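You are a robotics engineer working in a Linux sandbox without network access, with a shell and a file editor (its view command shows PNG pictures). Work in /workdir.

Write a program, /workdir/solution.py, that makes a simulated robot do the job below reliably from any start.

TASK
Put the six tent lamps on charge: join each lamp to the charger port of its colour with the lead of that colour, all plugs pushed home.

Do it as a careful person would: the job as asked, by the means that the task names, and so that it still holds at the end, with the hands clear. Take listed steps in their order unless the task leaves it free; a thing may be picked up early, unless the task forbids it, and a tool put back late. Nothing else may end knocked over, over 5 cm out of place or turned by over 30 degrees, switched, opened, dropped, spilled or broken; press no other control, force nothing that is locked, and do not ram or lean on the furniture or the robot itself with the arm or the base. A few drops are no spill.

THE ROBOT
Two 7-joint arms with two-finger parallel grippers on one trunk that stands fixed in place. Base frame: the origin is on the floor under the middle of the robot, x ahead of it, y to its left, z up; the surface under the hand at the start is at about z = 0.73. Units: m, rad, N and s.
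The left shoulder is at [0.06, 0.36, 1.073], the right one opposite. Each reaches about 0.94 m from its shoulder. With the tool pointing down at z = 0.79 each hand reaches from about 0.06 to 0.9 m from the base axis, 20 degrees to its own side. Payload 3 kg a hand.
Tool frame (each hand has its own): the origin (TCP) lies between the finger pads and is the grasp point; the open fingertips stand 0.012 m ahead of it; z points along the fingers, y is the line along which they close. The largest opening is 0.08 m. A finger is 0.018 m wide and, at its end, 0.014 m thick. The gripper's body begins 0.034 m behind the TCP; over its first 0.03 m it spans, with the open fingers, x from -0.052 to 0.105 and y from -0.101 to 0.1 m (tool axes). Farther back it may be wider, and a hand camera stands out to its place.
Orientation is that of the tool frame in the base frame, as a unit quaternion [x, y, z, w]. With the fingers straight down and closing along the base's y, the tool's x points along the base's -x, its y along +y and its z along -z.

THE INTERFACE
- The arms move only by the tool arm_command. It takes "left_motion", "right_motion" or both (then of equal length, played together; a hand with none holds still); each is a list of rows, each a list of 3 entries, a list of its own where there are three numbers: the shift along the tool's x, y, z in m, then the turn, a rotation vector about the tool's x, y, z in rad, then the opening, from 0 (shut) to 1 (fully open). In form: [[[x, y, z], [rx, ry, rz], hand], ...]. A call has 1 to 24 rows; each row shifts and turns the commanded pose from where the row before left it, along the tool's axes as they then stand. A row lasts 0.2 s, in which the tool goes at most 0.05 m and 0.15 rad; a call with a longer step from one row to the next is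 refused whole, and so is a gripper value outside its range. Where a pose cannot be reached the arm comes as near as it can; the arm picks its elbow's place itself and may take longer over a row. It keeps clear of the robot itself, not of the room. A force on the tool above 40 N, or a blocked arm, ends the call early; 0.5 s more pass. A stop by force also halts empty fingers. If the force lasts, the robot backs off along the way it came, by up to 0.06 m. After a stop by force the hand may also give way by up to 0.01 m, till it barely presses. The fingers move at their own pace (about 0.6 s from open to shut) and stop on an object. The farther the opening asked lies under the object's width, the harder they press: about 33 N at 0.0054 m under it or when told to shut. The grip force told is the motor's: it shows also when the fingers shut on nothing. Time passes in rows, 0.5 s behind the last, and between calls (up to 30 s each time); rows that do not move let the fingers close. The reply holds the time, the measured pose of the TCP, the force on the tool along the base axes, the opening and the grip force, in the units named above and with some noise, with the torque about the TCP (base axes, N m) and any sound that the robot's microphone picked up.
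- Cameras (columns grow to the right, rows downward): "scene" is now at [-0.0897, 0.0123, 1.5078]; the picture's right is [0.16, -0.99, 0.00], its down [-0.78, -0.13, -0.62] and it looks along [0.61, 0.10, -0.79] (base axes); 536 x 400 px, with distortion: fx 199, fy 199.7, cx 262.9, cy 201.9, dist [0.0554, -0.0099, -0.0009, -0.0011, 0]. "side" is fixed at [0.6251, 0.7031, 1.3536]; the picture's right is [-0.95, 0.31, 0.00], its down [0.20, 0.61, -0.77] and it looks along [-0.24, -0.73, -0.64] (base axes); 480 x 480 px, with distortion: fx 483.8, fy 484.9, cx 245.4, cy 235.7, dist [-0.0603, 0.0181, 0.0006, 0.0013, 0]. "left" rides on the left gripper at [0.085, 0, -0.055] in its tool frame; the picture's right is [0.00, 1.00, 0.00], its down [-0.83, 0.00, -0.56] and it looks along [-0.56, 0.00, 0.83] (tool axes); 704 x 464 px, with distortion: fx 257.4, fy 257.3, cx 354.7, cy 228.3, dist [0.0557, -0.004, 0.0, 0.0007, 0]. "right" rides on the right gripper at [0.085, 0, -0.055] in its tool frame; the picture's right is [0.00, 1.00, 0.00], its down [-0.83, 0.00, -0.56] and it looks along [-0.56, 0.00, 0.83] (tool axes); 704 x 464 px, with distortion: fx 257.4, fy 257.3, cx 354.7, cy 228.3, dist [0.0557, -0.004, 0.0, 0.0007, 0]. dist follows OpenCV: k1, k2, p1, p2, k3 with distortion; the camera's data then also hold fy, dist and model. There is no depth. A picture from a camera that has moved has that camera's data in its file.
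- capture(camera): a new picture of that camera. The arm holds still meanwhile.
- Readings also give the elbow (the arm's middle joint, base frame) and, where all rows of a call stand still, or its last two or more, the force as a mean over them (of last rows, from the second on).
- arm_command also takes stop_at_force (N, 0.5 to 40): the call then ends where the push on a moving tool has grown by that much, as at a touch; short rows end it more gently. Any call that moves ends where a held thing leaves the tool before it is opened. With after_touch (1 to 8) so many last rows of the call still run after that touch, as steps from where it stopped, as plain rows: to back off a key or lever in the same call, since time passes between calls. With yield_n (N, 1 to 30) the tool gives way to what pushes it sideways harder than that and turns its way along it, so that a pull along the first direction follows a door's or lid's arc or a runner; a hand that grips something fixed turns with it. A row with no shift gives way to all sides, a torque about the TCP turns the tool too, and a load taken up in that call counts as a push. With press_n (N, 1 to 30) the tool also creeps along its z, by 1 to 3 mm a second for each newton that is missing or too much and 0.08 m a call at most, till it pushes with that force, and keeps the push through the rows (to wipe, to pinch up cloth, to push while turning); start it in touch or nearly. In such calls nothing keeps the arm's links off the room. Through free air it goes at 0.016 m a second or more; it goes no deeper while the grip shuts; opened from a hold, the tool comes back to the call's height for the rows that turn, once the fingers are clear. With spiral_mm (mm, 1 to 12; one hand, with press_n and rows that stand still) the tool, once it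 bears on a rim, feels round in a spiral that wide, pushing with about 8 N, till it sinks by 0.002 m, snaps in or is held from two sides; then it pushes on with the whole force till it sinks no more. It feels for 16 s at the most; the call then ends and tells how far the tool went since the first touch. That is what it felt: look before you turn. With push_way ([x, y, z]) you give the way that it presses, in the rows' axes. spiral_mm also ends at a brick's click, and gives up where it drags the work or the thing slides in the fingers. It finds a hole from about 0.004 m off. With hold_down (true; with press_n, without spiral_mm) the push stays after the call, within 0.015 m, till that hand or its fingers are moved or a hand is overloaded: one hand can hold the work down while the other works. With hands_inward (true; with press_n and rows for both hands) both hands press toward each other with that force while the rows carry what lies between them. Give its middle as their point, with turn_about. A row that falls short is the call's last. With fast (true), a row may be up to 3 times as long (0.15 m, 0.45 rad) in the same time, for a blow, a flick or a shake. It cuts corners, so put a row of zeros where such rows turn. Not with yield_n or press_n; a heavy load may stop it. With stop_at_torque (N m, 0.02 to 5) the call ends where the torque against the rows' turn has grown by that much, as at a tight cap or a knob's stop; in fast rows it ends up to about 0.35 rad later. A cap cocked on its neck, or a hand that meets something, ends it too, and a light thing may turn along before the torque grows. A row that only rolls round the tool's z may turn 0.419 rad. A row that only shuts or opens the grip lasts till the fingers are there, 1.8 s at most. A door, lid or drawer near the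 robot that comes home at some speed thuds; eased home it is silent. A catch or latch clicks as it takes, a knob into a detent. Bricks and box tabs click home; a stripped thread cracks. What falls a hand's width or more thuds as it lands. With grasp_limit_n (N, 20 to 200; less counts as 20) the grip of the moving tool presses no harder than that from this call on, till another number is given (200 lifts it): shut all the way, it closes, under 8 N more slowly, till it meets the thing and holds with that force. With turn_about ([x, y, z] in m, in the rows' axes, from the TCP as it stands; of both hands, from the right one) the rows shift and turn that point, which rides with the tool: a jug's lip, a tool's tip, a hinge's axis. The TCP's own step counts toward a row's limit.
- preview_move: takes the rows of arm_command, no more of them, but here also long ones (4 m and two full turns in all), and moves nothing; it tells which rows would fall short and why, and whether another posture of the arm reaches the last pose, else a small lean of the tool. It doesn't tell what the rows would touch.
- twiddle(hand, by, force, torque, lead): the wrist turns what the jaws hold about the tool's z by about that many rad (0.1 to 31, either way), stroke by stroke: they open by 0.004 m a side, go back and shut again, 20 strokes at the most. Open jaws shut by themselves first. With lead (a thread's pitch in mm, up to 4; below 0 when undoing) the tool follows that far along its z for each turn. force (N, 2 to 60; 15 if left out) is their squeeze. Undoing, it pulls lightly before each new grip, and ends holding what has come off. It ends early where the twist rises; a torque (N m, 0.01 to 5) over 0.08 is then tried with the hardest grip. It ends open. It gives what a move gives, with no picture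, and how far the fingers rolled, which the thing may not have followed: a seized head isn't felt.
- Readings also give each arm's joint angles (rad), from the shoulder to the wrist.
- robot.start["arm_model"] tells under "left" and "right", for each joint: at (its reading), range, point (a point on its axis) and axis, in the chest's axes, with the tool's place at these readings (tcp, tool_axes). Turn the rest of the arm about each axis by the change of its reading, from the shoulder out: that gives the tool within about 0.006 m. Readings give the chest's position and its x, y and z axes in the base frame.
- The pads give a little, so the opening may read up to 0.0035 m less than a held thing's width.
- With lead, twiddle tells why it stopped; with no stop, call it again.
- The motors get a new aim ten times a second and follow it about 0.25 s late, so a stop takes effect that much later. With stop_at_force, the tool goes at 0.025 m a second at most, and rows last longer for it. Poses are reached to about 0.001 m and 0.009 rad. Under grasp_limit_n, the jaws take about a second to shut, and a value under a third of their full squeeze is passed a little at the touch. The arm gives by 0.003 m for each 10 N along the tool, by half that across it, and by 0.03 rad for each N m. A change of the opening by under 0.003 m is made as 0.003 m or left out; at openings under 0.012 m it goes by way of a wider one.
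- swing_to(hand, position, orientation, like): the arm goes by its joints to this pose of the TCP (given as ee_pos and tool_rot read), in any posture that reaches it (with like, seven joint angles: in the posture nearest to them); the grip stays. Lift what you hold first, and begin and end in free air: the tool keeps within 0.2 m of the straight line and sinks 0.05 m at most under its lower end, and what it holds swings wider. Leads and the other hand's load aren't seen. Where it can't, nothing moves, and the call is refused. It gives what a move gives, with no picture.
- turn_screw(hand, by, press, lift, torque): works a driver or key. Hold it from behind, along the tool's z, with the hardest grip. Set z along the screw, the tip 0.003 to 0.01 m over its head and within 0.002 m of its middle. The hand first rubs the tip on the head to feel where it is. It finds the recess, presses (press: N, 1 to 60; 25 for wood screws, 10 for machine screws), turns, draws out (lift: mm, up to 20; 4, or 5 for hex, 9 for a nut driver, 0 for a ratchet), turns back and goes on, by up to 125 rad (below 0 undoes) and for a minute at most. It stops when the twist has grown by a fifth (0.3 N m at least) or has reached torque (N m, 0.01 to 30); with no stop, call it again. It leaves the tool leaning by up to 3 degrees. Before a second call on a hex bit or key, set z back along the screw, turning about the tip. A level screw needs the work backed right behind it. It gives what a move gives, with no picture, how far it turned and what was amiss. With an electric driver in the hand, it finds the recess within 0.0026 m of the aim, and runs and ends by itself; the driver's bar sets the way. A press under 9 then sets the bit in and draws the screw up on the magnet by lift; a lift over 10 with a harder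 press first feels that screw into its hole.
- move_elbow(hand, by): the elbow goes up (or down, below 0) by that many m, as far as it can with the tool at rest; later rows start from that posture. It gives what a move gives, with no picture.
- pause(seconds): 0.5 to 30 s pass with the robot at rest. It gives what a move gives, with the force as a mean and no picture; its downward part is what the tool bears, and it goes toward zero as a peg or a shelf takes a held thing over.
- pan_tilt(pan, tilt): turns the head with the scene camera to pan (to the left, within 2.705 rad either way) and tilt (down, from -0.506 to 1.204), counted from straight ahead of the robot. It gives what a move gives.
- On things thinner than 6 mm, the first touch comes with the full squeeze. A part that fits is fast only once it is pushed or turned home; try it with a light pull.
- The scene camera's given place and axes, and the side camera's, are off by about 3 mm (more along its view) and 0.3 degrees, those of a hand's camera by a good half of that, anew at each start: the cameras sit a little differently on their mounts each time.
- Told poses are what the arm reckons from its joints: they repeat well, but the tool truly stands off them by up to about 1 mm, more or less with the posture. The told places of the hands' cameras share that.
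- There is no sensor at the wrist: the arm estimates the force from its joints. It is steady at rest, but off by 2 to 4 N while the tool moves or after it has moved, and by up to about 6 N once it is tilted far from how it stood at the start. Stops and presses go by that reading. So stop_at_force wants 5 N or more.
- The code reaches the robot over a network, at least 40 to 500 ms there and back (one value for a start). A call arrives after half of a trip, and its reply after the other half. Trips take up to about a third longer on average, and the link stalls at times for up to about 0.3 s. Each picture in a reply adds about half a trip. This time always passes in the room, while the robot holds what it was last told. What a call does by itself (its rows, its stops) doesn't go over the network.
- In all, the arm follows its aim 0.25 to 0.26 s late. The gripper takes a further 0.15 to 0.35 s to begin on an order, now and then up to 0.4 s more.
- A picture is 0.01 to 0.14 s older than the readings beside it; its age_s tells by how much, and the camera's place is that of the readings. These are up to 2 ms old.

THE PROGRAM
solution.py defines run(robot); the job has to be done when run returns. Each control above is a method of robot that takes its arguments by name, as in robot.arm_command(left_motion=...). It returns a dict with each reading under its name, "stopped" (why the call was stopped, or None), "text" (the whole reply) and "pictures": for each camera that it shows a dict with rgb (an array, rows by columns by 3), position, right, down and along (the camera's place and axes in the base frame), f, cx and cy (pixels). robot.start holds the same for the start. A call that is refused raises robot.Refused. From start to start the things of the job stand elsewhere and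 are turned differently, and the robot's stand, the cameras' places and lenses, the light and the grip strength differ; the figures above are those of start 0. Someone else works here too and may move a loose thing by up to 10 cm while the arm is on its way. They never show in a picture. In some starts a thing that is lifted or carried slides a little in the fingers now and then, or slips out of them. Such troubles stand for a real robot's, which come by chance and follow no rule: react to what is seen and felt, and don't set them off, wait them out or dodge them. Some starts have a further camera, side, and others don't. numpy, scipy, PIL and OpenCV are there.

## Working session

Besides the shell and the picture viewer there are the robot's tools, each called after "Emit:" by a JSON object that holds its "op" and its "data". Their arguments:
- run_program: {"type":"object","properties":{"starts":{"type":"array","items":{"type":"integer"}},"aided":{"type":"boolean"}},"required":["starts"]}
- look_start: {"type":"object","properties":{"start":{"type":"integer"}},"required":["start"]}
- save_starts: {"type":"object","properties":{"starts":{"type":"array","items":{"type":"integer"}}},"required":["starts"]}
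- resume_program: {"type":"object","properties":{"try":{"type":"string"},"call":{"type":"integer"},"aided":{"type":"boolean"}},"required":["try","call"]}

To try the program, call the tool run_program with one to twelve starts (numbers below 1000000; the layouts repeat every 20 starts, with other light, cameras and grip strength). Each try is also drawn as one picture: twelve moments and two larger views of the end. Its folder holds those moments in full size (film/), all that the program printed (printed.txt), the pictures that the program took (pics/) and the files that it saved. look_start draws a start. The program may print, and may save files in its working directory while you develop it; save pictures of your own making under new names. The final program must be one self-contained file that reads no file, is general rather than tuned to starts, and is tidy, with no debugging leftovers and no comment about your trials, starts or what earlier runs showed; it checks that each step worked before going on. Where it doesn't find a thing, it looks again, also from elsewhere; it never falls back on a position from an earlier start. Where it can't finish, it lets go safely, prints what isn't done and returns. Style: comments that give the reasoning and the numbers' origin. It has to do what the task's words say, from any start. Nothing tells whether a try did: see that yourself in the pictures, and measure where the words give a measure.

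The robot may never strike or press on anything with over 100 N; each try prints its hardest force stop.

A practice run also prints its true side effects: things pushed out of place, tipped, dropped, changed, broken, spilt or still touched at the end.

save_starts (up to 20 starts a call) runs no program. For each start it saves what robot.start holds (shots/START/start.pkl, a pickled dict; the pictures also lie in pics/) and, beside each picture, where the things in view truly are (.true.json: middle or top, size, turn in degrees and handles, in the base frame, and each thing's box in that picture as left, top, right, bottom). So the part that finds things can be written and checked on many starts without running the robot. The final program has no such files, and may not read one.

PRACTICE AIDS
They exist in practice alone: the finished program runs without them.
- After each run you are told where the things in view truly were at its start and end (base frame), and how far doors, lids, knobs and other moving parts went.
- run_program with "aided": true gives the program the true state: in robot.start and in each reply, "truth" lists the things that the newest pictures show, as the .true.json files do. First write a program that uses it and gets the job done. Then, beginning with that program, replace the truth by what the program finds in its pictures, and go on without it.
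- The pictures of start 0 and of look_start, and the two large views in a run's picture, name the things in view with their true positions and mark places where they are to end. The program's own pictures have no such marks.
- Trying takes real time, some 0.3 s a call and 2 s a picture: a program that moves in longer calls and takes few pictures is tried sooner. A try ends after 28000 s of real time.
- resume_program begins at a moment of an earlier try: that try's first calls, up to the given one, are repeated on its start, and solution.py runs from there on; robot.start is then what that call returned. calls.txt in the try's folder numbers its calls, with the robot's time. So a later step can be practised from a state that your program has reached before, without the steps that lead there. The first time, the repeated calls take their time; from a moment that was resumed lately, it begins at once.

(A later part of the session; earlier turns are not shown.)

```bash
cd /workdir; cat src/[a-y]_*.py > /tmp/clean.py; cmp /tmp/clean.py dev/solution_043.py && echo same; cp dev/solution_043.py solution.py; wc -l src/*; cat src/i_job.py
```

```text
same
   79 src/a_head.py
   88 src/b_view.py
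  133 src/c_holes.py
  239 src/d_table.py
  194 src/e_rig.py
   66 src/f_grasps.py
   93 src/g_scene.py
  232 src/h_planner.py
  434 src/i_job.py
 1558 total


# -------------------------------------------------------------------------------------------------------------- doing

OVER_ALL = TABLE + 0.24     # the TCP is clear of the cables that arch over the lamps
AT_LATCH = 0.005            # how far a pin goes in before the latch resists
# Where the pin tries for its hole, which catches it from 2 mm off. The jaws centre the plug along y, so the doubt is
# mostly along x.
PECKS = 0.003 * np.array([(0, 0, 0), (1, 0, 0), (-1, 0, 0), (2, 0, 0), (-2, 0, 0), (0, 1, 0), (0, -1, 0),
                          (1, 1, 0), (1, -1, 0), (-1, -1, 0), (-1, 1, 0), (3, 0, 0)])
ROUNDS = 3 * len(HOLES)     # for each plug: a step to prepare, one to connect and one to spare


class Job:
    """The steps, and the loop that chooses and makes them."""

    def __init__(self, robot):
        self.rig = Rig(robot)
        self.scene = Scene(self.rig)
        self.planner = Planner(self.rig, self.scene)
        self.holding = None         # the widths that the working hand may read while it holds something
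        self.hold = USUAL_HOLD      # how the held plug sits in it
        self.to_press = set()       # the keys of plugs that are to be pushed once more
        self.loose = set()          # the keys of plugs that stand in their holes but have not snapped home

    # ---- taking hold

    def approach(self, hand, pose, opening):
        """Come down to a pose from above, while the other hand makes room."""
        rig, other = self.rig, OTHER[hand]
        rig.opening[hand] = opening
        above = rig.in_reach(hand, shifted(pose, (OVER_ALL - pose[2]) * UP))
        must(rig.move_both({other: [parked(other)], hand: [above, pose]}), 'the hand could not get there')

    def feel_to(self, hand, grasp):
        """Go the last of the way to a grasp at 10 mm a second. A touch within 5 mm of it is the table."""
        rig = self.rig
        if not rig.move(hand, grasp, step=0.002, stop_at_force=TOUCH):
            must(np.linalg.norm((rig.pose(hand) - grasp)[:3]) < 0.005, 'something is under the fingers')
            rig.move_by(hand, 0.0005 * UP)        # so that the fingers don't scrape as they close

    def feel_down(self, hand, grasp, distance=0.02):
        """Begin to feel from higher than a plug is thick."""
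        must(self.rig.move(hand, backed_off(grasp, distance)), 'the hand could not get down')
        self.feel_to(hand, grasp)

    def close(self, hand, widths):
        """Close, and check by the width what the jaws have."""
        width = self.rig.grip(hand, 0)
        must(any(low < width < high for low, high in widths), 'the jaws closed on the wrong width')
        self.holding = widths

    def pick_plug(self, option):
        """Take a lying plug. It is looked at from close by, and again between the fingers, because someone may have
        moved it and because the hand can shift it by its cable on the way there."""
        rig, scene, hand, plug = self.rig, self.scene, option.hand, option.plug

        def grasp(ahead=0.0):
            pose = plug_grasp(hand, plug.point + ahead * heading(plug.yaw), plug.yaw, option.lean)
            pose[3] = rig.aim[hand][3] + wrapped(pose[3] - rig.aim[hand][3])
            return pose

        self.approach(hand, backed_off(plug_grasp(hand, plug.point, plug.yaw, option.lean), 0.065), PLUG_OPENING)
        plug = scene.close_up(hand, plug.point).same_plug(plug, 0.012)      # farther off, its room is judged anew
        must(plug, 'the plug is not where it was')
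        self.feel_down(hand, grasp(option.run_up))
        if option.run_up:
            self.feel_to(hand, shifted(grasp(), 0.0005 * UP))
        for _ in range(2):
            close_up = scene.close_up(hand, plug.point)
            before, now = plug, close_up.same_plug(plug, 0.03 if option.run_up else 0.02)
            # In the fingers' shadow a poor fit misleads, but by no more than 4 mm.
            if now and (now.quality > 0.82 or np.linalg.norm(now.point - plug.point) > 0.005):
                plug = now
            must(close_up.shows(plug), 'the plug is not between the fingers')
            if np.linalg.norm(plug.point - before.point) < 0.0025:      # within the room that the fingertips have
                break
            if option.run_up:
                self.feel_to(hand, shifted(grasp(), 0.0005 * UP))
            else:
                rig.move_by(hand, 0.004 * UP)
                self.feel_down(hand, grasp(), 0.005)
        self.close(hand, PLUG_WIDTHS)
        self.hold = hold_of(plug.point, plug.yaw, rig.pose(hand))

    # ---- carrying

    def carry(self, hand, *way, smooth=False, step=0.045):
        """Move with something in the jaws, and check that it is still there."""
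        rig = self.rig
        way = [rig.in_reach(hand, pose) for pose in way]
        done = rig.glide(hand, *way) if smooth else rig.move(hand, *way, step=step)
        must(rig.width(hand) > self.holding[0][0], 'the lead slipped out')
        must(done, 'the hand was held up')

    def carry_upright(self, hand, *places):
        """Take the held plug's tip through these places near the row, at a pace that doesn't swing its cable."""
        self.carry(hand, *(upright(self.hold, place) for place in places), step=0.03)

    def lift(self, hand, height, **options):
        self.carry(hand, shifted(self.rig.aim[hand], height * UP), **options)

    def lift_out(self, option, table):
        """Lift the held plug till the whole lead hangs free."""
        hand, middle, lie = option.hand, self.scene.middle, table.lie(option.key[1])
        self.lift(hand, 0.1)        # the palm is then over the lamps and free to turn
        if lie.covered:
            # Lifted on the spot, it would stand the other lead on end, to topple over the table's edge.
            top = pose_at(self.planner.way_out(option, lie).point - HANG)
            self.carry(hand, pose_at([*top[:2], OVER_ALL]), step=0.02)
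        else:
            # Straight up from the other plug, so as not to drag the other leads, but well clear of edge and row.
            ahead = np.clip(option.partner[0], middle[0] - 0.21, middle[0] - 0.12)
            top = pose_at([ahead, option.partner[1], TABLE + 0.03] - HANG)
        self.carry(hand, top, smooth=True)

    def lay_out(self, hand, key, table):
        """Lay the plug that hangs from the hand on a clear spot, and go on to the port. Gives the pose in which the
        lead hung over that spot."""
        port, spot = self.scene.holes[key], self.planner.free_spot(table, key[1], hand)
        self.planner.spots[key[1]].append(spot)
        touch = pose_at([*spot.point[:2], TABLE] - HANG)
        hanging = shifted(touch, 0.03 * UP)
        self.carry(hand, hanging, smooth=True)
        # The plug lands slowly on its pin. Going down and halfway to the port then lays it with its pin outward.
        self.carry(hand, shifted(touch, -(0.01 + spot.knot) * UP), step=0.004)
        self.carry(hand, shifted(touch, (port - spot.point) * [0.5, 0.4, 0] - (0.15 + spot.knot / 3) * UP), step=0.02)
        self.rig.swing_out_elbow(hand)
        self.carry_upright(hand, port + [-0.02, 0.05 * spot.side, 0.075])
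        return hanging

    def to_port(self, option, table):
        """Plug the held end into its port. Where the cable has come to lie across the port, lay it another way."""
        hand, key = option.hand, option.key
        self.lift_out(option, table)
        for tries_left in (2, 1, 0):
            hanging = self.lay_out(hand, key, table)
            if self.sight_hole(hand, key) or not tries_left:
                break
            self.lift(hand, 0.1)
            self.carry(hand, hanging, smooth=True)
        self.plug_in(hand, key)

    def to_lamp(self, hand, key):
        """Take the second plug over the row, so that the slack falls behind it, clear of the open holes. The way
        stays within 0.35 m of the port, so the cable is never taut."""
        port, lamp, start = self.scene.holes[mate(key)], self.scene.holes[key], self.rig.aim[hand]
        self.carry(hand, shifted(start, 0.1 * UP), pose_at([port[0] - 0.12, (start[1] + port[1]) / 2, TABLE + 0.34]))
        self.rig.swing_out_elbow(hand)
        between = 0.6 * port + 0.4 * lamp
        way = [between + 0.29 * UP, between + [0.11, 0, 0.24]]
        for _ in range(2):      # coming from behind once more draws the slack off the hole
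            self.carry_upright(hand, *way, lamp + [0.1, 0, 0.11], lamp + 0.09 * UP)
            bare = self.sight_hole(hand, key)
            way, lamp = [lamp + 0.09 * UP], self.scene.holes[key]
            if bare:
                break
        # The slack may hang lower than the pin. Coming down behind the lamp's rim keeps it from under the plug.
        self.carry_upright(hand, lamp + [0.03, 0, 0.045], lamp + [0.03, 0, 0.01])
        self.plug_in(hand, key)

    def put_down(self, hand, colour, table):
        """Lower the held plug onto a clear spot, lying as it was taken."""
        rig, spot = self.rig, self.planner.free_spot(table, colour, hand)
        pose = shifted(plug_grasp(hand, spot.point, spot.yaw, self.hold.lean), 0.003 * UP)
        rig.rise(hand, OVER_ALL)
        rig.move(hand, shifted(pose, 0.2 * UP), shifted(pose, 0.015 * UP))
        rig.move(hand, pose, step=0.004, stop_at_force=TOUCH)

    def drop_cable(self, hand, colour):
        """Let go of a cable just over the table. It can stay hanging on top of a pad, so the jaws open wide and the
        hand looks at itself: drawn on the table's plane, a cable so near the camera is thicker than a plug, and covers
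        more than twice the 900 mm2 of the lead's two plugs."""
        rig, low = self.rig, self.rig.aim[hand]
        self.holding = None
        rig.grip(hand, FULL_OPENING)
        for along in SIDE[hand] * np.array([-0.16, 0.16, -0.16]):
            rig.move(hand, shifted(low, 0.1 * UP), rig.in_reach(hand, pose_at(low[:3] + 0.22 * UP, 0, 45 * DEG)))
            table = self.scene.table_map([rig.look(hand)])
            if table.lumps(table.layers[colour]).sum() * table.plan.cell ** 2 < 0.002:
                return
            low = shifted(low, [0, along, 0])     # brought straight down, the lead could topple over the edge
            rig.move(hand, rig.in_reach(hand, low), step=0.02)

    # ---- plugging in

    def sight_hole(self, hand, key):
        """Hover over the hole, high enough to see it past the pin, and tell whether it is there and bare: a cable
        across it would be caught under the plug. If it has been moved, follow it."""
        holes = self.scene.holes
        for _ in range(3):
            self.carry_upright(hand, holes[key] + 0.055 * UP)
            view = self.rig.look(hand)
            pixel = find_holes(view, self.scene.grey[hand]).get(key)
            if pixel is None:
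                break
            # So flat a view fixes y to 1 mm, as the survey does, but x only to 10 mm.
            off = view.on_plane(pixel, FACE[key[0]]) - holes[key]
            if abs(off[0]) < 0.014 and abs(off[1]) < 0.004:
                holes[key] = holes[key] + off * [0, 0.5, 0]
                return True
            holes[key] = holes[key] + off
        return False

    def feel_for_hole(self, hand, key):
        """Get the pin into the hole; gives the height of the hand with the tip level with the face.

        A lamp stands loose in its rack and would rock along with a pin that rubs over it, so the pin only dabs. A
        touch 10 mm beside the hole tells where the face is, even if the plug has slid in the fingers."""
        rig, level = self.rig, upright(self.hold, self.scene.holes[key])
        beside = shifted(level, [-0.01, 0, 0])
        self.carry(hand, shifted(beside, 0.01 * UP), step=0.02)
        rig.move(hand, shifted(beside, -0.012 * UP), step=0.002, stop_at_force=TOUCH)
        must(rig.reading['stopped'], f'the {key[0]} was not felt')
        must(abs(rig.pose(hand)[2] - level[2]) < 0.007, 'the plug sits wrongly in the fingers')
        level[2] = rig.pose(hand)[2]
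        for offset in PECKS:
            # Asked 5 mm down, the pin goes 3 mm into the hole, or stays on the face with 12 N. The poses are doubled
            # so that the arm, which follows a row late, doesn't cut the corners.
            lifted, above = rig.aim[hand].copy(), shifted(level, offset + 0.003 * UP)
            lifted[2] = above[2]
            dab = lifted, lifted, above, above, shifted(above, -0.008 * UP)
            must(rig.move(hand, *dab, step=0.004), 'the hand was held up')
            if rig.pose(hand)[2] < level[2] - 0.0017:
                return level[2]
        raise Setback('the pin did not find the hole')

    def push(self, hand, rest):
        """Push down till the latch snaps, and once more to seat the plug; tells whether it snapped. Each 3 mm of aim
        add 6 N, so the push ends at 32 N at the most, which is enough for any push fit.

        A side force jams the pin, so the hand gives way by the arm's own 0.15 mm a newton to what passes the 3 N by
        which the reading may be off. The force counts from the reading at rest."""
        rig, since = self.rig, len(self.rig.sounds)
        for _ in range(8):
            force = rig.force(hand) - rest
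            shift = 0.00015 * (force - force.clip(-3, 3)) * [1, 1, 0] - 0.003 * UP
            if force[2] > (14 if rig.heard('snap', since) else 26) or not rig.move_by(hand, shift):
                break
        rig.move(hand, rig.pose(hand))      # take the force off
        return rig.heard('snap', since)

    def reach_standing(self, hand, key):
        """Bring the open hand in front of a plug that stands in its hole."""
        rig, grasp = self.rig, upright(USUAL_HOLD, self.scene.holes[key] - PIN * UP)
        self.approach(hand, pose_at(grasp[:3] + [-0.12, 0, 0.2]), STANDING_OPENING)
        rig.swing_out_elbow(hand)
        must(rig.move(hand, shifted(grasp, BACK_OUT + 0.01 * UP), shifted(grasp, 0.4 * BACK_OUT)),
             'the hand could not get there')

    def grip_standing(self, hand, key, depth):
        """Close on a plug that stands so deep in its hole; gives the force reading before that."""
        rig, self.hold = self.rig, USUAL_HOLD
        must(rig.move(hand, upright(self.hold, self.scene.holes[key] - depth * UP), step=0.01), 'the hand was held up')
        rest = rig.force(hand)
        try:
            self.close(hand, PLUG_WIDTHS)
        finally:
            if rig.width(hand) < PLUG_WIDTHS[0][0]:       # there is no plug after all
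                self.scene.filled.discard(key)
        return rest

    def let_go(self, hand):
        self.holding = None
        self.rig.grip(hand, STANDING_OPENING)

    def pull_out(self, hand, key):
        """Draw the held plug out of a port. Its pop is no sign that another plug came loose."""
        since = len(self.rig.sounds)
        self.scene.filled.remove(key)
        self.lift(hand, 0.025, step=0.005)
        del self.rig.sounds[since:]

    def leave_standing(self, hand):
        self.let_go(hand)
        self.rig.move_by(hand, BACK_OUT)

    def plug_in(self, hand, key):
        """Stand the held plug in its hole and push it home: it has to snap, and to sink by its pin's length."""
        rig = self.rig
        rest, since = rig.force(hand), len(rig.sounds)
        face = self.feel_for_hole(hand, key)
        for keys in (self.scene.filled, self.loose, self.to_press):
            keys.add(key)
        home = self.push(hand, rest) and rig.pose(hand)[2] < face - PIN + 0.001
        for _ in range(2):
            if not home:
                # The plug is askew, the fingertips have met the face, or a cable has to be squeezed aside. Let go, the
                # plug stands straight in the hole and can be taken anew; lifted, it would take a lamp along.
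                self.let_go(hand)
                home = self.push(hand, self.grip_standing(hand, key, AT_LATCH))
        if rig.heard('snap', since):      # a latch snaps only once, however often the plug is pushed after that
            self.loose.remove(key)
        if home:
            self.to_press.remove(key)
        elif key[0] == 'port':
            self.pull_out(hand, key)
            raise Setback('the plug did not go home')
        self.leave_standing(hand)

    # ---- the steps

    def connect(self, option, table):
        self.pick_plug(option)
        if mate(option.key) in self.scene.filled:
            self.to_lamp(option.hand, option.key)
        else:
            self.to_port(option, table)

    def lay_again(self, option, table):
        """The free plug can't be taken: pull the other one out of its port and lay the lead anew."""
        self.reach_standing(option.hand, option.key)
        self.grip_standing(option.hand, option.key, PIN)
        self.pull_out(option.hand, option.key)
        self.to_port(option, table)

    def rake(self, option, table):
        """No plug can be taken where it lies: push one into the open with the shut fingertips. The hand leans away
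        from the row as it comes down, then straightens, which lifts its camera over what lies ahead."""
        rig, hand, way = self.rig, option.hand, heading(option.way)

        def at(distance, height, pitch=AWAY):
            return tips_at(hand, option.at + distance * way + height * UP, option.way + np.pi, pitch)

        self.approach(hand, at(-RAKE_GAP, 0.07), 0)
        start = shifted(at(-RAKE_GAP, 0), self.scene.cable_shift(hand, option.key[1], option.at))
        # The tips must neither scrape nor pass over the middle of the cable, 2 mm up. The arm's pose is too unsure
        # for that, so the height comes from a touch on the table: a slow one, as both are hard.
        self.feel_down(hand, shifted(start, 0.002 * UP))
        rig.move(hand, shifted(start, -0.002 * UP), step=0.0004, stop_at_force=TOUCH)
        height = rig.pose(hand)[2] - start[2] + 0.0008
        must(height < 0.0035, 'something is under the fingers')
        rig.move(hand, shifted(start, height * UP))
        stroke = at(0.01, height), at(0.04, height, -8 * DEG), at(option.far, height, -8 * DEG)
        pushed = rig.move(hand, *stroke, step=0.005, stop_at_force=1.5 * TOUCH)
        back = shifted(rig.aim[hand], -0.003 * way)       # off the cable, which would ride up with the fingers
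        rig.move(hand, back, shifted(back, 0.06 * UP), step=0.015)
        must(pushed, 'the rake was held up')
        self.planner.tried.append(option)     # in case the next map shows the lead where it was

    def move_lead(self, option, table):
        """No plug can be taken where it lies: lift the lead by its cable and lay it out in the open. Its lower plug
        lands slowly. The hand then goes sideways by less than it goes down, so that nothing is dragged."""
        hand, colour, length = option.hand, option.key[1], option.length
        first, last = self.planner.free_line(table, colour, hand, 0.7 * length)
        self.approach(hand, shifted(option.grasp, 0.07 * UP), CABLE_OPENING)
        self.feel_down(hand, shifted(option.grasp, self.scene.cable_shift(hand, colour, option.at)))
        self.close(hand, CABLE_WIDTHS)
        touch = pose_at(first + (length + PIN_TIP + RELIEF + 0.003) * UP)
        self.lift(hand, 0.12)
        self.carry(hand, shifted(touch, 0.04 * UP), smooth=True)
        self.carry(hand, shifted(touch, -0.02 * UP), step=0.006)
        self.carry(hand, pose_at(last + 0.026 * UP), step=0.025)      # the fingertips stop a plug's thickness up
        self.drop_cable(hand, colour)

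    def press_again(self, option, table):
        """Push on a plug that may not be home. It is taken halfway between the latch and home, which suits both."""
        hand, key = option.hand, option.key
        self.to_press.remove(key)
        self.reach_standing(hand, key)
        if self.push(hand, self.grip_standing(hand, key, (AT_LATCH + PIN) / 2)):
            self.loose.discard(key)
        self.leave_standing(hand)

    # ---- the whole job

    def withdraw(self, hand, colour, table):
        """End a step, however it went: nothing in the jaws, both arms up and in their first posture."""
        rig, middle = self.rig, self.scene.middle
        if self.holding == PLUG_WIDTHS and rig.width(hand) > PLUG_WIDTHS[0][0]:
            self.put_down(hand, colour, table)
        self.holding = None
        if rig.opening[hand] == 0:
            rig.grip(hand, CABLE_OPENING)
        rig.rise(hand, OVER_ALL + 0.05)       # a swing may sink by so much
        rig.opening[hand] = PLUG_OPENING
        for each in (hand, OTHER[hand]):      # on the way to the next look, and two palms' widths apart
            rig.settle(each, pose_at([middle[0] - 0.12, middle[1] + 0.22 * SIDE[each], OVER_ALL + 0.06], 0, 15 * DEG))

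    def choose(self, views):
        """The next step and the map it was chosen on. If none is good, look from nearer the table's edge too, and
        then from farther to the sides."""
        scene = self.scene
        for elsewhere in (((-0.15, 0), 0.14), ((-0.1, 0), 0.36), None):
            scene.review_holes(views[-2:])
            table = scene.table_map(views)
            option = self.planner.next_step(table)
            if not elsewhere or len(scene.filled) == len(HOLES) or option and option.cost < POOR:
                break
            views = views + scene.look_down(*elsewhere)
        if option is None and self.to_press & scene.filled:
            key = min(self.to_press & scene.filled)
            hand = min(SIDE, key=lambda hand: self.planner.hole_strain(hand, key))
            option = Record(step='press_again', hand=hand, key=key, at=scene.holes[key])
        return option, table

    def work(self):
        scene = self.scene
        views = scene.find_row()
        for _ in range(ROUNDS):
            option, table = self.choose(views)
            if option is None:
                return
            since, failed = len(self.rig.sounds), False
            try:
                getattr(self, option.step)(option, table)
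            except Setback as setback:
                print(f'{option.key[1]} lead: {setback}')
                self.planner.tried.append(option)
                failed = True
            finally:
                self.withdraw(option.hand, option.key[1], table)
            if failed or len(scene.filled) == len(HOLES):     # has a hole been moved, or is one open after all?
                scene.review_holes(scene.look_at_row())
            if self.rig.heard('pop', since):                  # the sound of a plug that leaves its latch
                self.to_press |= scene.filled
            views = scene.look_down()

    def undone(self):
        for kind, colour in HOLES:
            if (kind, colour) not in self.scene.filled:
                yield f'no plug in the {colour} {kind}'
            elif (kind, colour) in self.loose:
                yield f'the plug in the {colour} {kind} has not snapped home'


def run(robot):
    job = Job(robot)
    try:
        job.work()
    except Exception as error:      # whatever ends the work, the hands are cleared and the state is told
        print(f'Stopped: {error}')
    job.rig.move_both({hand: [parked(hand)] for hand in SIDE})
    print('\n'.join(f'Not done: {what}.' for what in job.undone()) or 'All six lamps are on charge.')
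```

```bash
cd /workdir; ls runs | tail -20; ls runs/043_start305; cat runs/043_start305/printed.txt; sed -n 1,5p runs/043_start305/calls.txt | cut -c1-300; cat dev/res_job.py; cat dev/build.sh
```

```text
042_start318
042_start319
042_start322
042_start330
042_start336
042_start356
043_start300
043_start301
043_start302
043_start303
043_start304
043_start305
043_start306
043_start307
043_start308
043_start309
043_start311
043_start332
044_start305
045_start305
calls.txt
film
film.png
pics
printed.txt
solution.py
green lead: the pin did not find the hole
green lead: something is under the fingers
yellow lead: something is under the fingers
yellow lead: the lamp was not felt
yellow lead: the jaws closed on the wrong width
yellow lead: the jaws closed on the wrong width
All six lamps are on charge.
1 2.2 s arm_command
2 2.6 s capture
3 3.3 s capture
4 6.6 s arm_command
5 7.0 s capture

# ==== resume with the survey's state
def run(robot):
    start = robot.start
    start.setdefault('chest position', [0, 0, 1.073])
    start.setdefault('arm_model', {h: {'point': [None, [0.06, 0.36 * s, 0]]} for h, s in SIDE.items()})
    job = Job(Spy(robot)); rig, scene = job.rig, job.scene
    t = start['time']
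    name = '030_start116' if t > 700 else '030_start119' if t > 600 else '030_start130'
    st = STATES[name]
    for k in ('holes', 'middle', 'outline', 'grey'): setattr(scene, k, st[k])
    rig.mount, rig.posture = st['mount'], st['posture']
    if name == '030_start116':
        rig.opening = {h: PLUG_OPENING for h in SIDE}
        scene.filled = {k for k in HOLES if k[1] not in ('red', 'orange')} | {('port', 'orange')}
        port = scene.holes['port', 'orange']
        job.planner.spots['orange'] = [Record(side=s, point=np.array([port[0] - 0.205, port[1] + s * 0.155, LYING])) for s in (1, -1)]
        scene.find_row = scene.look_down
        job.work()
        job.rig.move_both({hand: [parked(hand)] for hand in SIDE})
        print(list(job.undone())); return
    hand = min(SIDE, key=lambda h: rig.aim[h][2])
    key = {'left': ('lamp', 'yellow'), 'right': ('lamp', 'orange')}[hand]
    pose = rig.aim[hand]
    job.hold = Record(tip=(scene.holes[key] + 0.055 * UP - pose[:3]) @ axes(pose) * [1, 0, 1], lean=round(pose[4] / DEG / 5) * 5 * DEG + 90 * DEG)
    rig.opening[hand] = 0; job.holding = PLUG_WIDTHS
    try:
        for _ in range(2):
            if job.sight_hole(hand, key): break
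            job.sweep_lamp(hand, key)
        job.carry_upright(hand, *(scene.holes[key] + [0.03, 0, height] for height in (0.045, 0.01)))
        rig.look(hand)
        job.plug_in(hand, key)
    except Setback as e: log('SETBACK', e)
    rig.look(hand)
    job.withdraw(hand, key[1], None); scene.look_at_row()
    log('loose', job.loose)
cd /workdir; cat src/[a-y]_*.py dev/debug.py > solution.py; for l in "$@"; do echo "$l" >> solution.py; done; python3 -m py_compile solution.py && rm -rf __pycache__
```

```bash
cd /workdir; cat src/a_head.py src/e_rig.py src/f_grasps.py
```

```text
"""Put six tent lamps on charge: join each lamp to the charger port of its colour with the lead of that colour.

The two hand cameras find the twelve holes and are calibrated on them. Then the table is mapped from above before
every step, and the cheapest of these steps is made:

    connect      take a lying plug and push it into its port or, if the other end is in, into its lamp
    rake         push a plug that lies too near the charger out into the open
    move_lead    lift a lead by its cable and lay it out, where neither plug can be reached
    lay_again    unplug a lead whose free end can't be taken, and lay it anew
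    press_again  push once more on a plug that may not be home

A step checks itself by sight, by the width of the jaws, by touch and by the snap of the latch. If a check fails, the
hand puts down what it holds, and the next map decides how to go on.

Units are m, rad and N. The robot's figures come from its description and its arm model. The sizes and colours of
leads, lamps and charger are measured on the parts; their places all come from the pictures.
"""
import functools
import itertools
from types import SimpleNamespace as Record

import cv2
import numpy as np
from scipy import ndimage, optimize, spatial
from scipy.spatial.transform import Rotation


# ----------------------------------------------------------------------------------------------------------- geometry

DEG = np.pi / 180
UP = np.array([0.0, 0.0, 1.0])
DOWN = np.diag([-1.0, 1.0, -1.0])       # the tool's axes with the fingers straight down
TABLE = 0.73                            # height of the table top, from the robot's description


def turned(vector):
    return Rotation.from_rotvec(vector).as_matrix()


def heading(angle):
    return np.array([np.cos(angle), np.sin(angle), 0.0])


def wrapped(angle):
    return (angle + np.pi) % (2 * np.pi) - np.pi


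def ramp(value, low, high):
    """0 up to low, 1 from high on, and a straight line between."""
    return np.clip((value - low) / (high - low), 0.0, 1.0)


def box_corners(xs, ys, zs):
    return np.array(list(itertools.product(xs, ys, zs)), float)


def pose_at(point, yaw=0.0, pitch=0.0):
    """A pose is x, y, z, yaw, pitch, roll. With all angles zero the fingers point down and close along y. Pitch above
    zero swings the fingertips toward the camera's side. Yaw is not wrapped, so a straight blend of two poses never
    turns the wrist through its stop."""
    return np.array([*point, yaw, pitch, 0.0], float)


def axes(pose):
    return Rotation.from_euler('ZXY', pose[[3, 5, 4]]).as_matrix() @ DOWN


def shifted(pose, shift):
    return pose + np.r_[shift, 0.0, 0.0, 0.0]


def blend(first, last, step=0.045):
    """Poses from first (left out) to last, a little closer together than the 0.05 m and 0.15 rad that a row may go.
    Under a roll, yaw and pitch are no longer square to each other; the two small terms allow for that."""
    change = last - first
    yaw, pitch, roll = abs(change[3:])
    turn = np.linalg.norm(change[3:]) + 0.4 * (min(yaw, roll) + abs(np.sin(last[5] + first[5])) * min(yaw, pitch))
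    count = max(1, int(np.ceil(max(np.linalg.norm(change[:3]) / step, turn / 0.14) - 1e-9)))
    return [first + change * (i + 1) / count for i in range(count)]


# ---------------------------------------------------------------------------------------------------------- the robot

SIDE = {'left': 1, 'right': -1}
OTHER = {'left': 'right', 'right': 'left'}
FULL_OPENING = 0.08
CAMERA = np.array([0.085, 0.0, -0.055])      # the hand camera's place in the tool frame
# Shoulder to wrist is 0.72 m with the arm straight and 0.18 m with the elbow at its stop; these keep a margin.
REACH, FOLDED = 0.70, 0.21
TOUCH = 8                                    # a force stop above the 2 to 6 N by which the reading may be off

# The hand as spheres (x, y, z, radius) in the tool frame: the edges of the palm, the box on its back, the camera and
# the wrist.
HAND_BODY = np.array(
    [(x * s, y, z, 0.0) for y in np.linspace(-0.1, 0.1, 21) for s in (1, -1)
     for x, z in ((0.018, -0.034), (0.03, -0.055), (0.032, -0.08), (0.032, -0.1))]
    + [(-0.052, y, z, 0.0) for y in (-0.017, 0.017) for z in (-0.046, -0.07, -0.1)]
    + [(*CAMERA, 0.024), (0, 0, -0.13, 0.048), (0, 0, -0.17, 0.05), (0, 0, -0.22, 0.06)])


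def hand_gap(pose, blocks, opening):
    """The least distance between the hand at this pose and the blocks. Two spheres cover each finger."""
    fingers = [(0, s * (opening / 2 + 0.007), z, 0.011) for s in (1, -1) for z in (0.004, -0.015)]
    body = np.r_[HAND_BODY, fingers]
    points = pose[:3] + body[:, :3] @ axes(pose).T
    return min((block.gap(points) - body[:, 3]).min() for block in blocks)


def camera_pose(place, yaw, pitch):
    """The pose that puts the hand's camera at this place."""
    pose = pose_at(place, yaw, pitch)
    return shifted(pose, -axes(pose) @ CAMERA)


def parked(hand):
    """High and beside its own shoulder, out of the other hand's way."""
    return pose_at([0.4, 0.55 * SIDE[hand], 1.1], 0, 20 * DEG)


class Setback(Exception):
    """A step did not work; the job goes on from a new look at the table."""


def must(done, otherwise):
    if not done:
        raise Setback(otherwise)


class Rig:
    """Absolute poses on top of the robot's relative rows."""

    def __init__(self, robot):
        self.robot, self.reading = robot, robot.start
        self.aim = {hand: np.zeros(6) for hand in SIDE}               # the commanded poses
        self.aim = {hand: self.pose(hand) for hand in SIDE}
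        self.opening = {hand: FULL_OPENING for hand in SIDE}          # what the next rows ask of the jaws
        self.mount = {hand: np.zeros(6) for hand in SIDE}             # the cameras' corrections
        self.shoulder = {hand: np.add(robot.start['chest position'], robot.start['arm_model'][hand]['point'][1])
                         for hand in SIDE}
        self.posture = {hand: robot.start[hand + '_joint angles'] for hand in SIDE}
        self.sounds = []

    def call(self, control, **arguments):
        """Use a control and keep its reply. False if it was refused, in which case nothing moved."""
        try:
            self.reading = control(**arguments)
        except self.robot.Refused:
            return False
        self.sounds += [line for line in self.reading['text'].splitlines() if line.startswith('heard')]
        return True

    def heard(self, sound, since):
        return any(sound in line for line in self.sounds[since:])

    def pose(self, hand):
        """The measured pose, with the yaw on the same turn as the aim's."""
        turn = Rotation.from_quat(self.reading[hand + '_tool_rot']) * Rotation.from_matrix(DOWN)
        yaw, roll, pitch = turn.as_euler('ZXY')
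        aim = self.aim[hand][3]
        return np.array([*self.reading[hand + '_ee_pos'], aim + wrapped(yaw - aim), pitch, roll])

    def width(self, hand):
        return self.reading[hand + '_grip_width']

    def force(self, hand):
        return np.array(self.reading[hand + '_ft_force'])

    def stretch(self, hand, pose):
        """From shoulder to wrist, which by the arm model is 0.207 m behind the TCP and 0.088 m to the side."""
        fingers = axes(pose)[:, 2]
        span = pose[:3] - 0.207 * fingers - self.shoulder[hand]
        return np.hypot(span @ fingers, np.linalg.norm(np.cross(span, fingers)) - 0.088)

    def in_reach(self, hand, pose, farthest=REACH - 0.02):
        """A pose in free air, moved by up to 0.3 m toward the shoulder or away from it till the arm can take it."""
        outward = (pose[:3] - self.shoulder[hand]) * [1, 1, 0]
        for _ in range(60):
            stretch = self.stretch(hand, pose)
            if FOLDED < stretch < farthest:
                break
            pose = shifted(pose, (0.005 if stretch <= FOLDED else -0.005) * outward / np.linalg.norm(outward))
        return pose

    def row(self, hand, first, last):
        frame = axes(first)
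        return [((last - first)[:3] @ frame).tolist(),
                Rotation.from_matrix(frame.T @ axes(last)).as_rotvec().tolist(),
                float(self.opening[hand] / FULL_OPENING)]

    def track(self, hand, way, step=0.045):
        """Poses one row apart along a way, which bends round the shoulder where it comes too near."""
        poses = [self.aim[hand]]
        for first, last in zip((self.aim[hand], *way), way):
            for pose in blend(first, last, step):
                poses += blend(poses[-1], self.in_reach(hand, pose, np.inf), 0.049)
        return poses

    def play(self, tracks, **options):
        """Run tracks, 24 rows to a call. False if something stopped a hand on its way."""
        length = max(map(len, tracks.values()))
        tracks = {hand: poses + poses[-1:] * (length - len(poses)) for hand, poses in tracks.items()}
        for at in range(0, length - 1, 24):
            parts = {hand: poses[at:at + 25] for hand, poses in tracks.items()}
            motions = {hand + '_motion': [self.row(hand, a, b) for a, b in zip(poses, poses[1:])]
                       for hand, poses in parts.items()}
            if not self.call(self.robot.arm_command, **motions, **options):
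                return False
            self.aim.update({hand: poses[-1] for hand, poses in parts.items()})
            # Rows count from the commanded pose, which the robot resets where it is held up.
            short = [hand for hand in parts
                     if self.reading['stopped'] or f'{hand} hand out of reach' in self.reading['text']]
            self.aim.update({hand: self.pose(hand) for hand in short})
            if short:
                return False
        return True

    def move(self, hand, *way, step=0.045, **options):
        """Go through these poses. A row lasts 0.2 s, so the step sets the speed."""
        return self.play({hand: self.track(hand, way, step)}, **options)

    def move_by(self, hand, shift, **options):
        return self.move(hand, shifted(self.aim[hand], shift), **options)

    def move_both(self, ways):
        return self.play({hand: self.track(hand, way) for hand, way in ways.items()})

    def glide(self, hand, pose):
        """Move with a smooth start and stop. A hanging lead is a pendulum of 0.46 m with a period of 1.4 s; a
        raised-cosine speed over three periods (20 rows) leaves about 1 % of the way as swing."""
        first = self.aim[hand]
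        time = np.linspace(0, 1, 1 + max(20, 2 * len(blend(first, pose))))[1:]
        shares = time - np.sin(2 * np.pi * time) / (2 * np.pi)
        return self.move(hand, *(first + share * (pose - first) for share in shares))

    def grip(self, hand, opening):
        """Gives the width that results. A stop by force halts the fingers, so they are told again."""
        for _ in range(3):
            self.opening[hand] = opening
            if self.play({hand: [self.aim[hand]] * 2}):
                break
        return self.width(hand)

    def swing_out_elbow(self, hand):
        """With the elbow upright, tilting the fingers forward bends the wrist back to its stop. With the elbow 0.18 m
        or more to one side, the wrist rolls over instead. Lowering it by 0.09 m swings it out that far."""
        line = self.aim[hand][:3] - self.shoulder[hand]
        aside = np.cross(line, self.reading[hand + '_elbow'] - self.shoulder[hand])[2] / np.hypot(*line[:2])
        if abs(aside) < 0.18:
            self.call(self.robot.move_elbow, hand=hand, by=-0.09)

    def rise(self, hand, height):
        """Go straight up. If the elbow has strayed so low that it bars the way, raise it first."""
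        for _ in range(3):
            left = height - self.aim[hand][2]
            if left < 0.005 or self.move(hand, self.in_reach(hand, shifted(self.aim[hand], left * UP))):
                return
            self.call(self.robot.move_elbow, hand=hand, by=0.2)

    def settle(self, hand, pose):
        """Go to a pose high in free air, in the upright posture that the arm had at first. This pose is absolute, so
        it also ends the drift that relative rows gather at every stop."""
        if self.call(self.robot.swing_to, hand=hand, position=pose[:3].tolist(), like=self.posture[hand],
                     orientation=Rotation.from_matrix(axes(pose)).as_quat().tolist()):
            self.aim[hand] = pose
            if self.reading['stopped']:
                self.aim[hand] = self.pose(hand)
        else:
            self.move(hand, pose)

    def look(self, hand):
        view = View(self.robot.capture(camera=hand)['pictures'][hand], hand, self.pose(hand), self.width(hand))
        view.remount(self.mount[hand])
        return view


# -------------------------------------------------------------------------------------------------- ways to take hold

# A lying plug is taken with the fingers leaning 45 degrees over its cable. Leaning 45 degrees the other way then
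# stands it upright, so no regrasp is needed. More lean would put the palm on the table. Less lean needs less room
# behind the plug, but lowers the camera at the hole.
LEANS = (45 * DEG, 35 * DEG)
# Fingers that lean this way keep the 0.2 m wide palm off the row while their tips work right in front of it.
AWAY = -21 * DEG
# 3.5 mm beside a plug let the fingers in between neighbours. A cable gets more, as it may be taken askew.
PLUG_OPENING, CABLE_OPENING = 0.02, 0.028
# At a standing plug, the open fingers have to fit between its neighbours, 36 mm to each side. They leave it this way.
STANDING_OPENING = 0.022
BACK_OUT = np.array([-0.05, 0.0, 0.02])
# What the shut jaws read. A plug is held across its flats or its corners; between these lies a plug with a cable
# caught beside it. A cable sinks into the pads, but reads wide if it is held askew.
PLUG_WIDTHS = ((0.0105, 0.0145), (0.016, 0.0185))
CABLE_WIDTHS = ((0.0002, 0.02),)
CLEARANCE = 0.006       # between hand and row: the errors of the arm, of the holes' places and of the blocks' sizes
RUN_UP = 0.042          # so far ahead of a grasp, the fingers come down clear of the pin of a plug that lies beside it
RAKE_GAP = 0.006        # from a cable's middle to the fingertips that come down beside it
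# From a level hand that holds one plug to the tip of the other one, which hangs under it.
HANG = np.array([0.05, 0.0, -0.455])
KNOT = 0.16             # the length that a loose knot takes: so stiff a cable leaves its loop 50 mm wide


def wrist_yaw(hand, yaw):
    """The turn of this yaw that the wrist can do: 200 degrees inward, 160 outward."""
    return SIDE[hand] * (wrapped(SIDE[hand] * yaw + 20 * DEG) - 20 * DEG)


def plug_grasp(hand, point, yaw, lean):
    """The fingertips' lowest edge, 15 mm under the TCP, stays 1 mm over the table. The pads sit 6 mm behind the
    body's middle, so that the fingertips are still 4 mm off the face when the plug is home."""
    return pose_at([*(point - 0.006 * heading(yaw))[:2], TABLE + 0.016], wrist_yaw(hand, yaw + np.pi), lean)


def tips_at(hand, point, yaw, pitch):
    """The pose with the fingertips' lowest edge at this point: 12 mm ahead of the TCP, half a finger to one side."""
    pose = pose_at(point, wrist_yaw(hand, yaw), pitch)
    return shifted(pose, -axes(pose) @ [-0.009 * np.sign(pitch), 0, 0.012])


def backed_off(pose, distance):
    """Back along the fingers, and a little higher."""
    return shifted(pose, distance * (0.3 * UP - 0.8 * axes(pose)[:, 2]))


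def room(grasp, blocks):
    """The hand's least distance from the blocks at a plug grasp and on its way there."""
    return min(hand_gap(backed_off(grasp, distance), blocks, PLUG_OPENING) for distance in (0, 0.03, 0.06))


def hold_of(point, yaw, pose):
    """How a lying plug sits in a hand that has closed on it: the jaws centre it between them."""
    return Record(tip=(point + PIN_TIP * heading(yaw) - pose[:3]) @ axes(pose) * [1, 0, 1], lean=pose[4])


USUAL_HOLD = hold_of(LYING * UP, 0.0, plug_grasp('left', LYING * UP, 0.0, LEANS[0]))


def upright(hold, place):
    """The pose that holds a plug upright with its tip at this place."""
    pose = pose_at(place, 0, hold.lean - 90 * DEG)
    return shifted(pose, -axes(pose) @ hold.tip)
```

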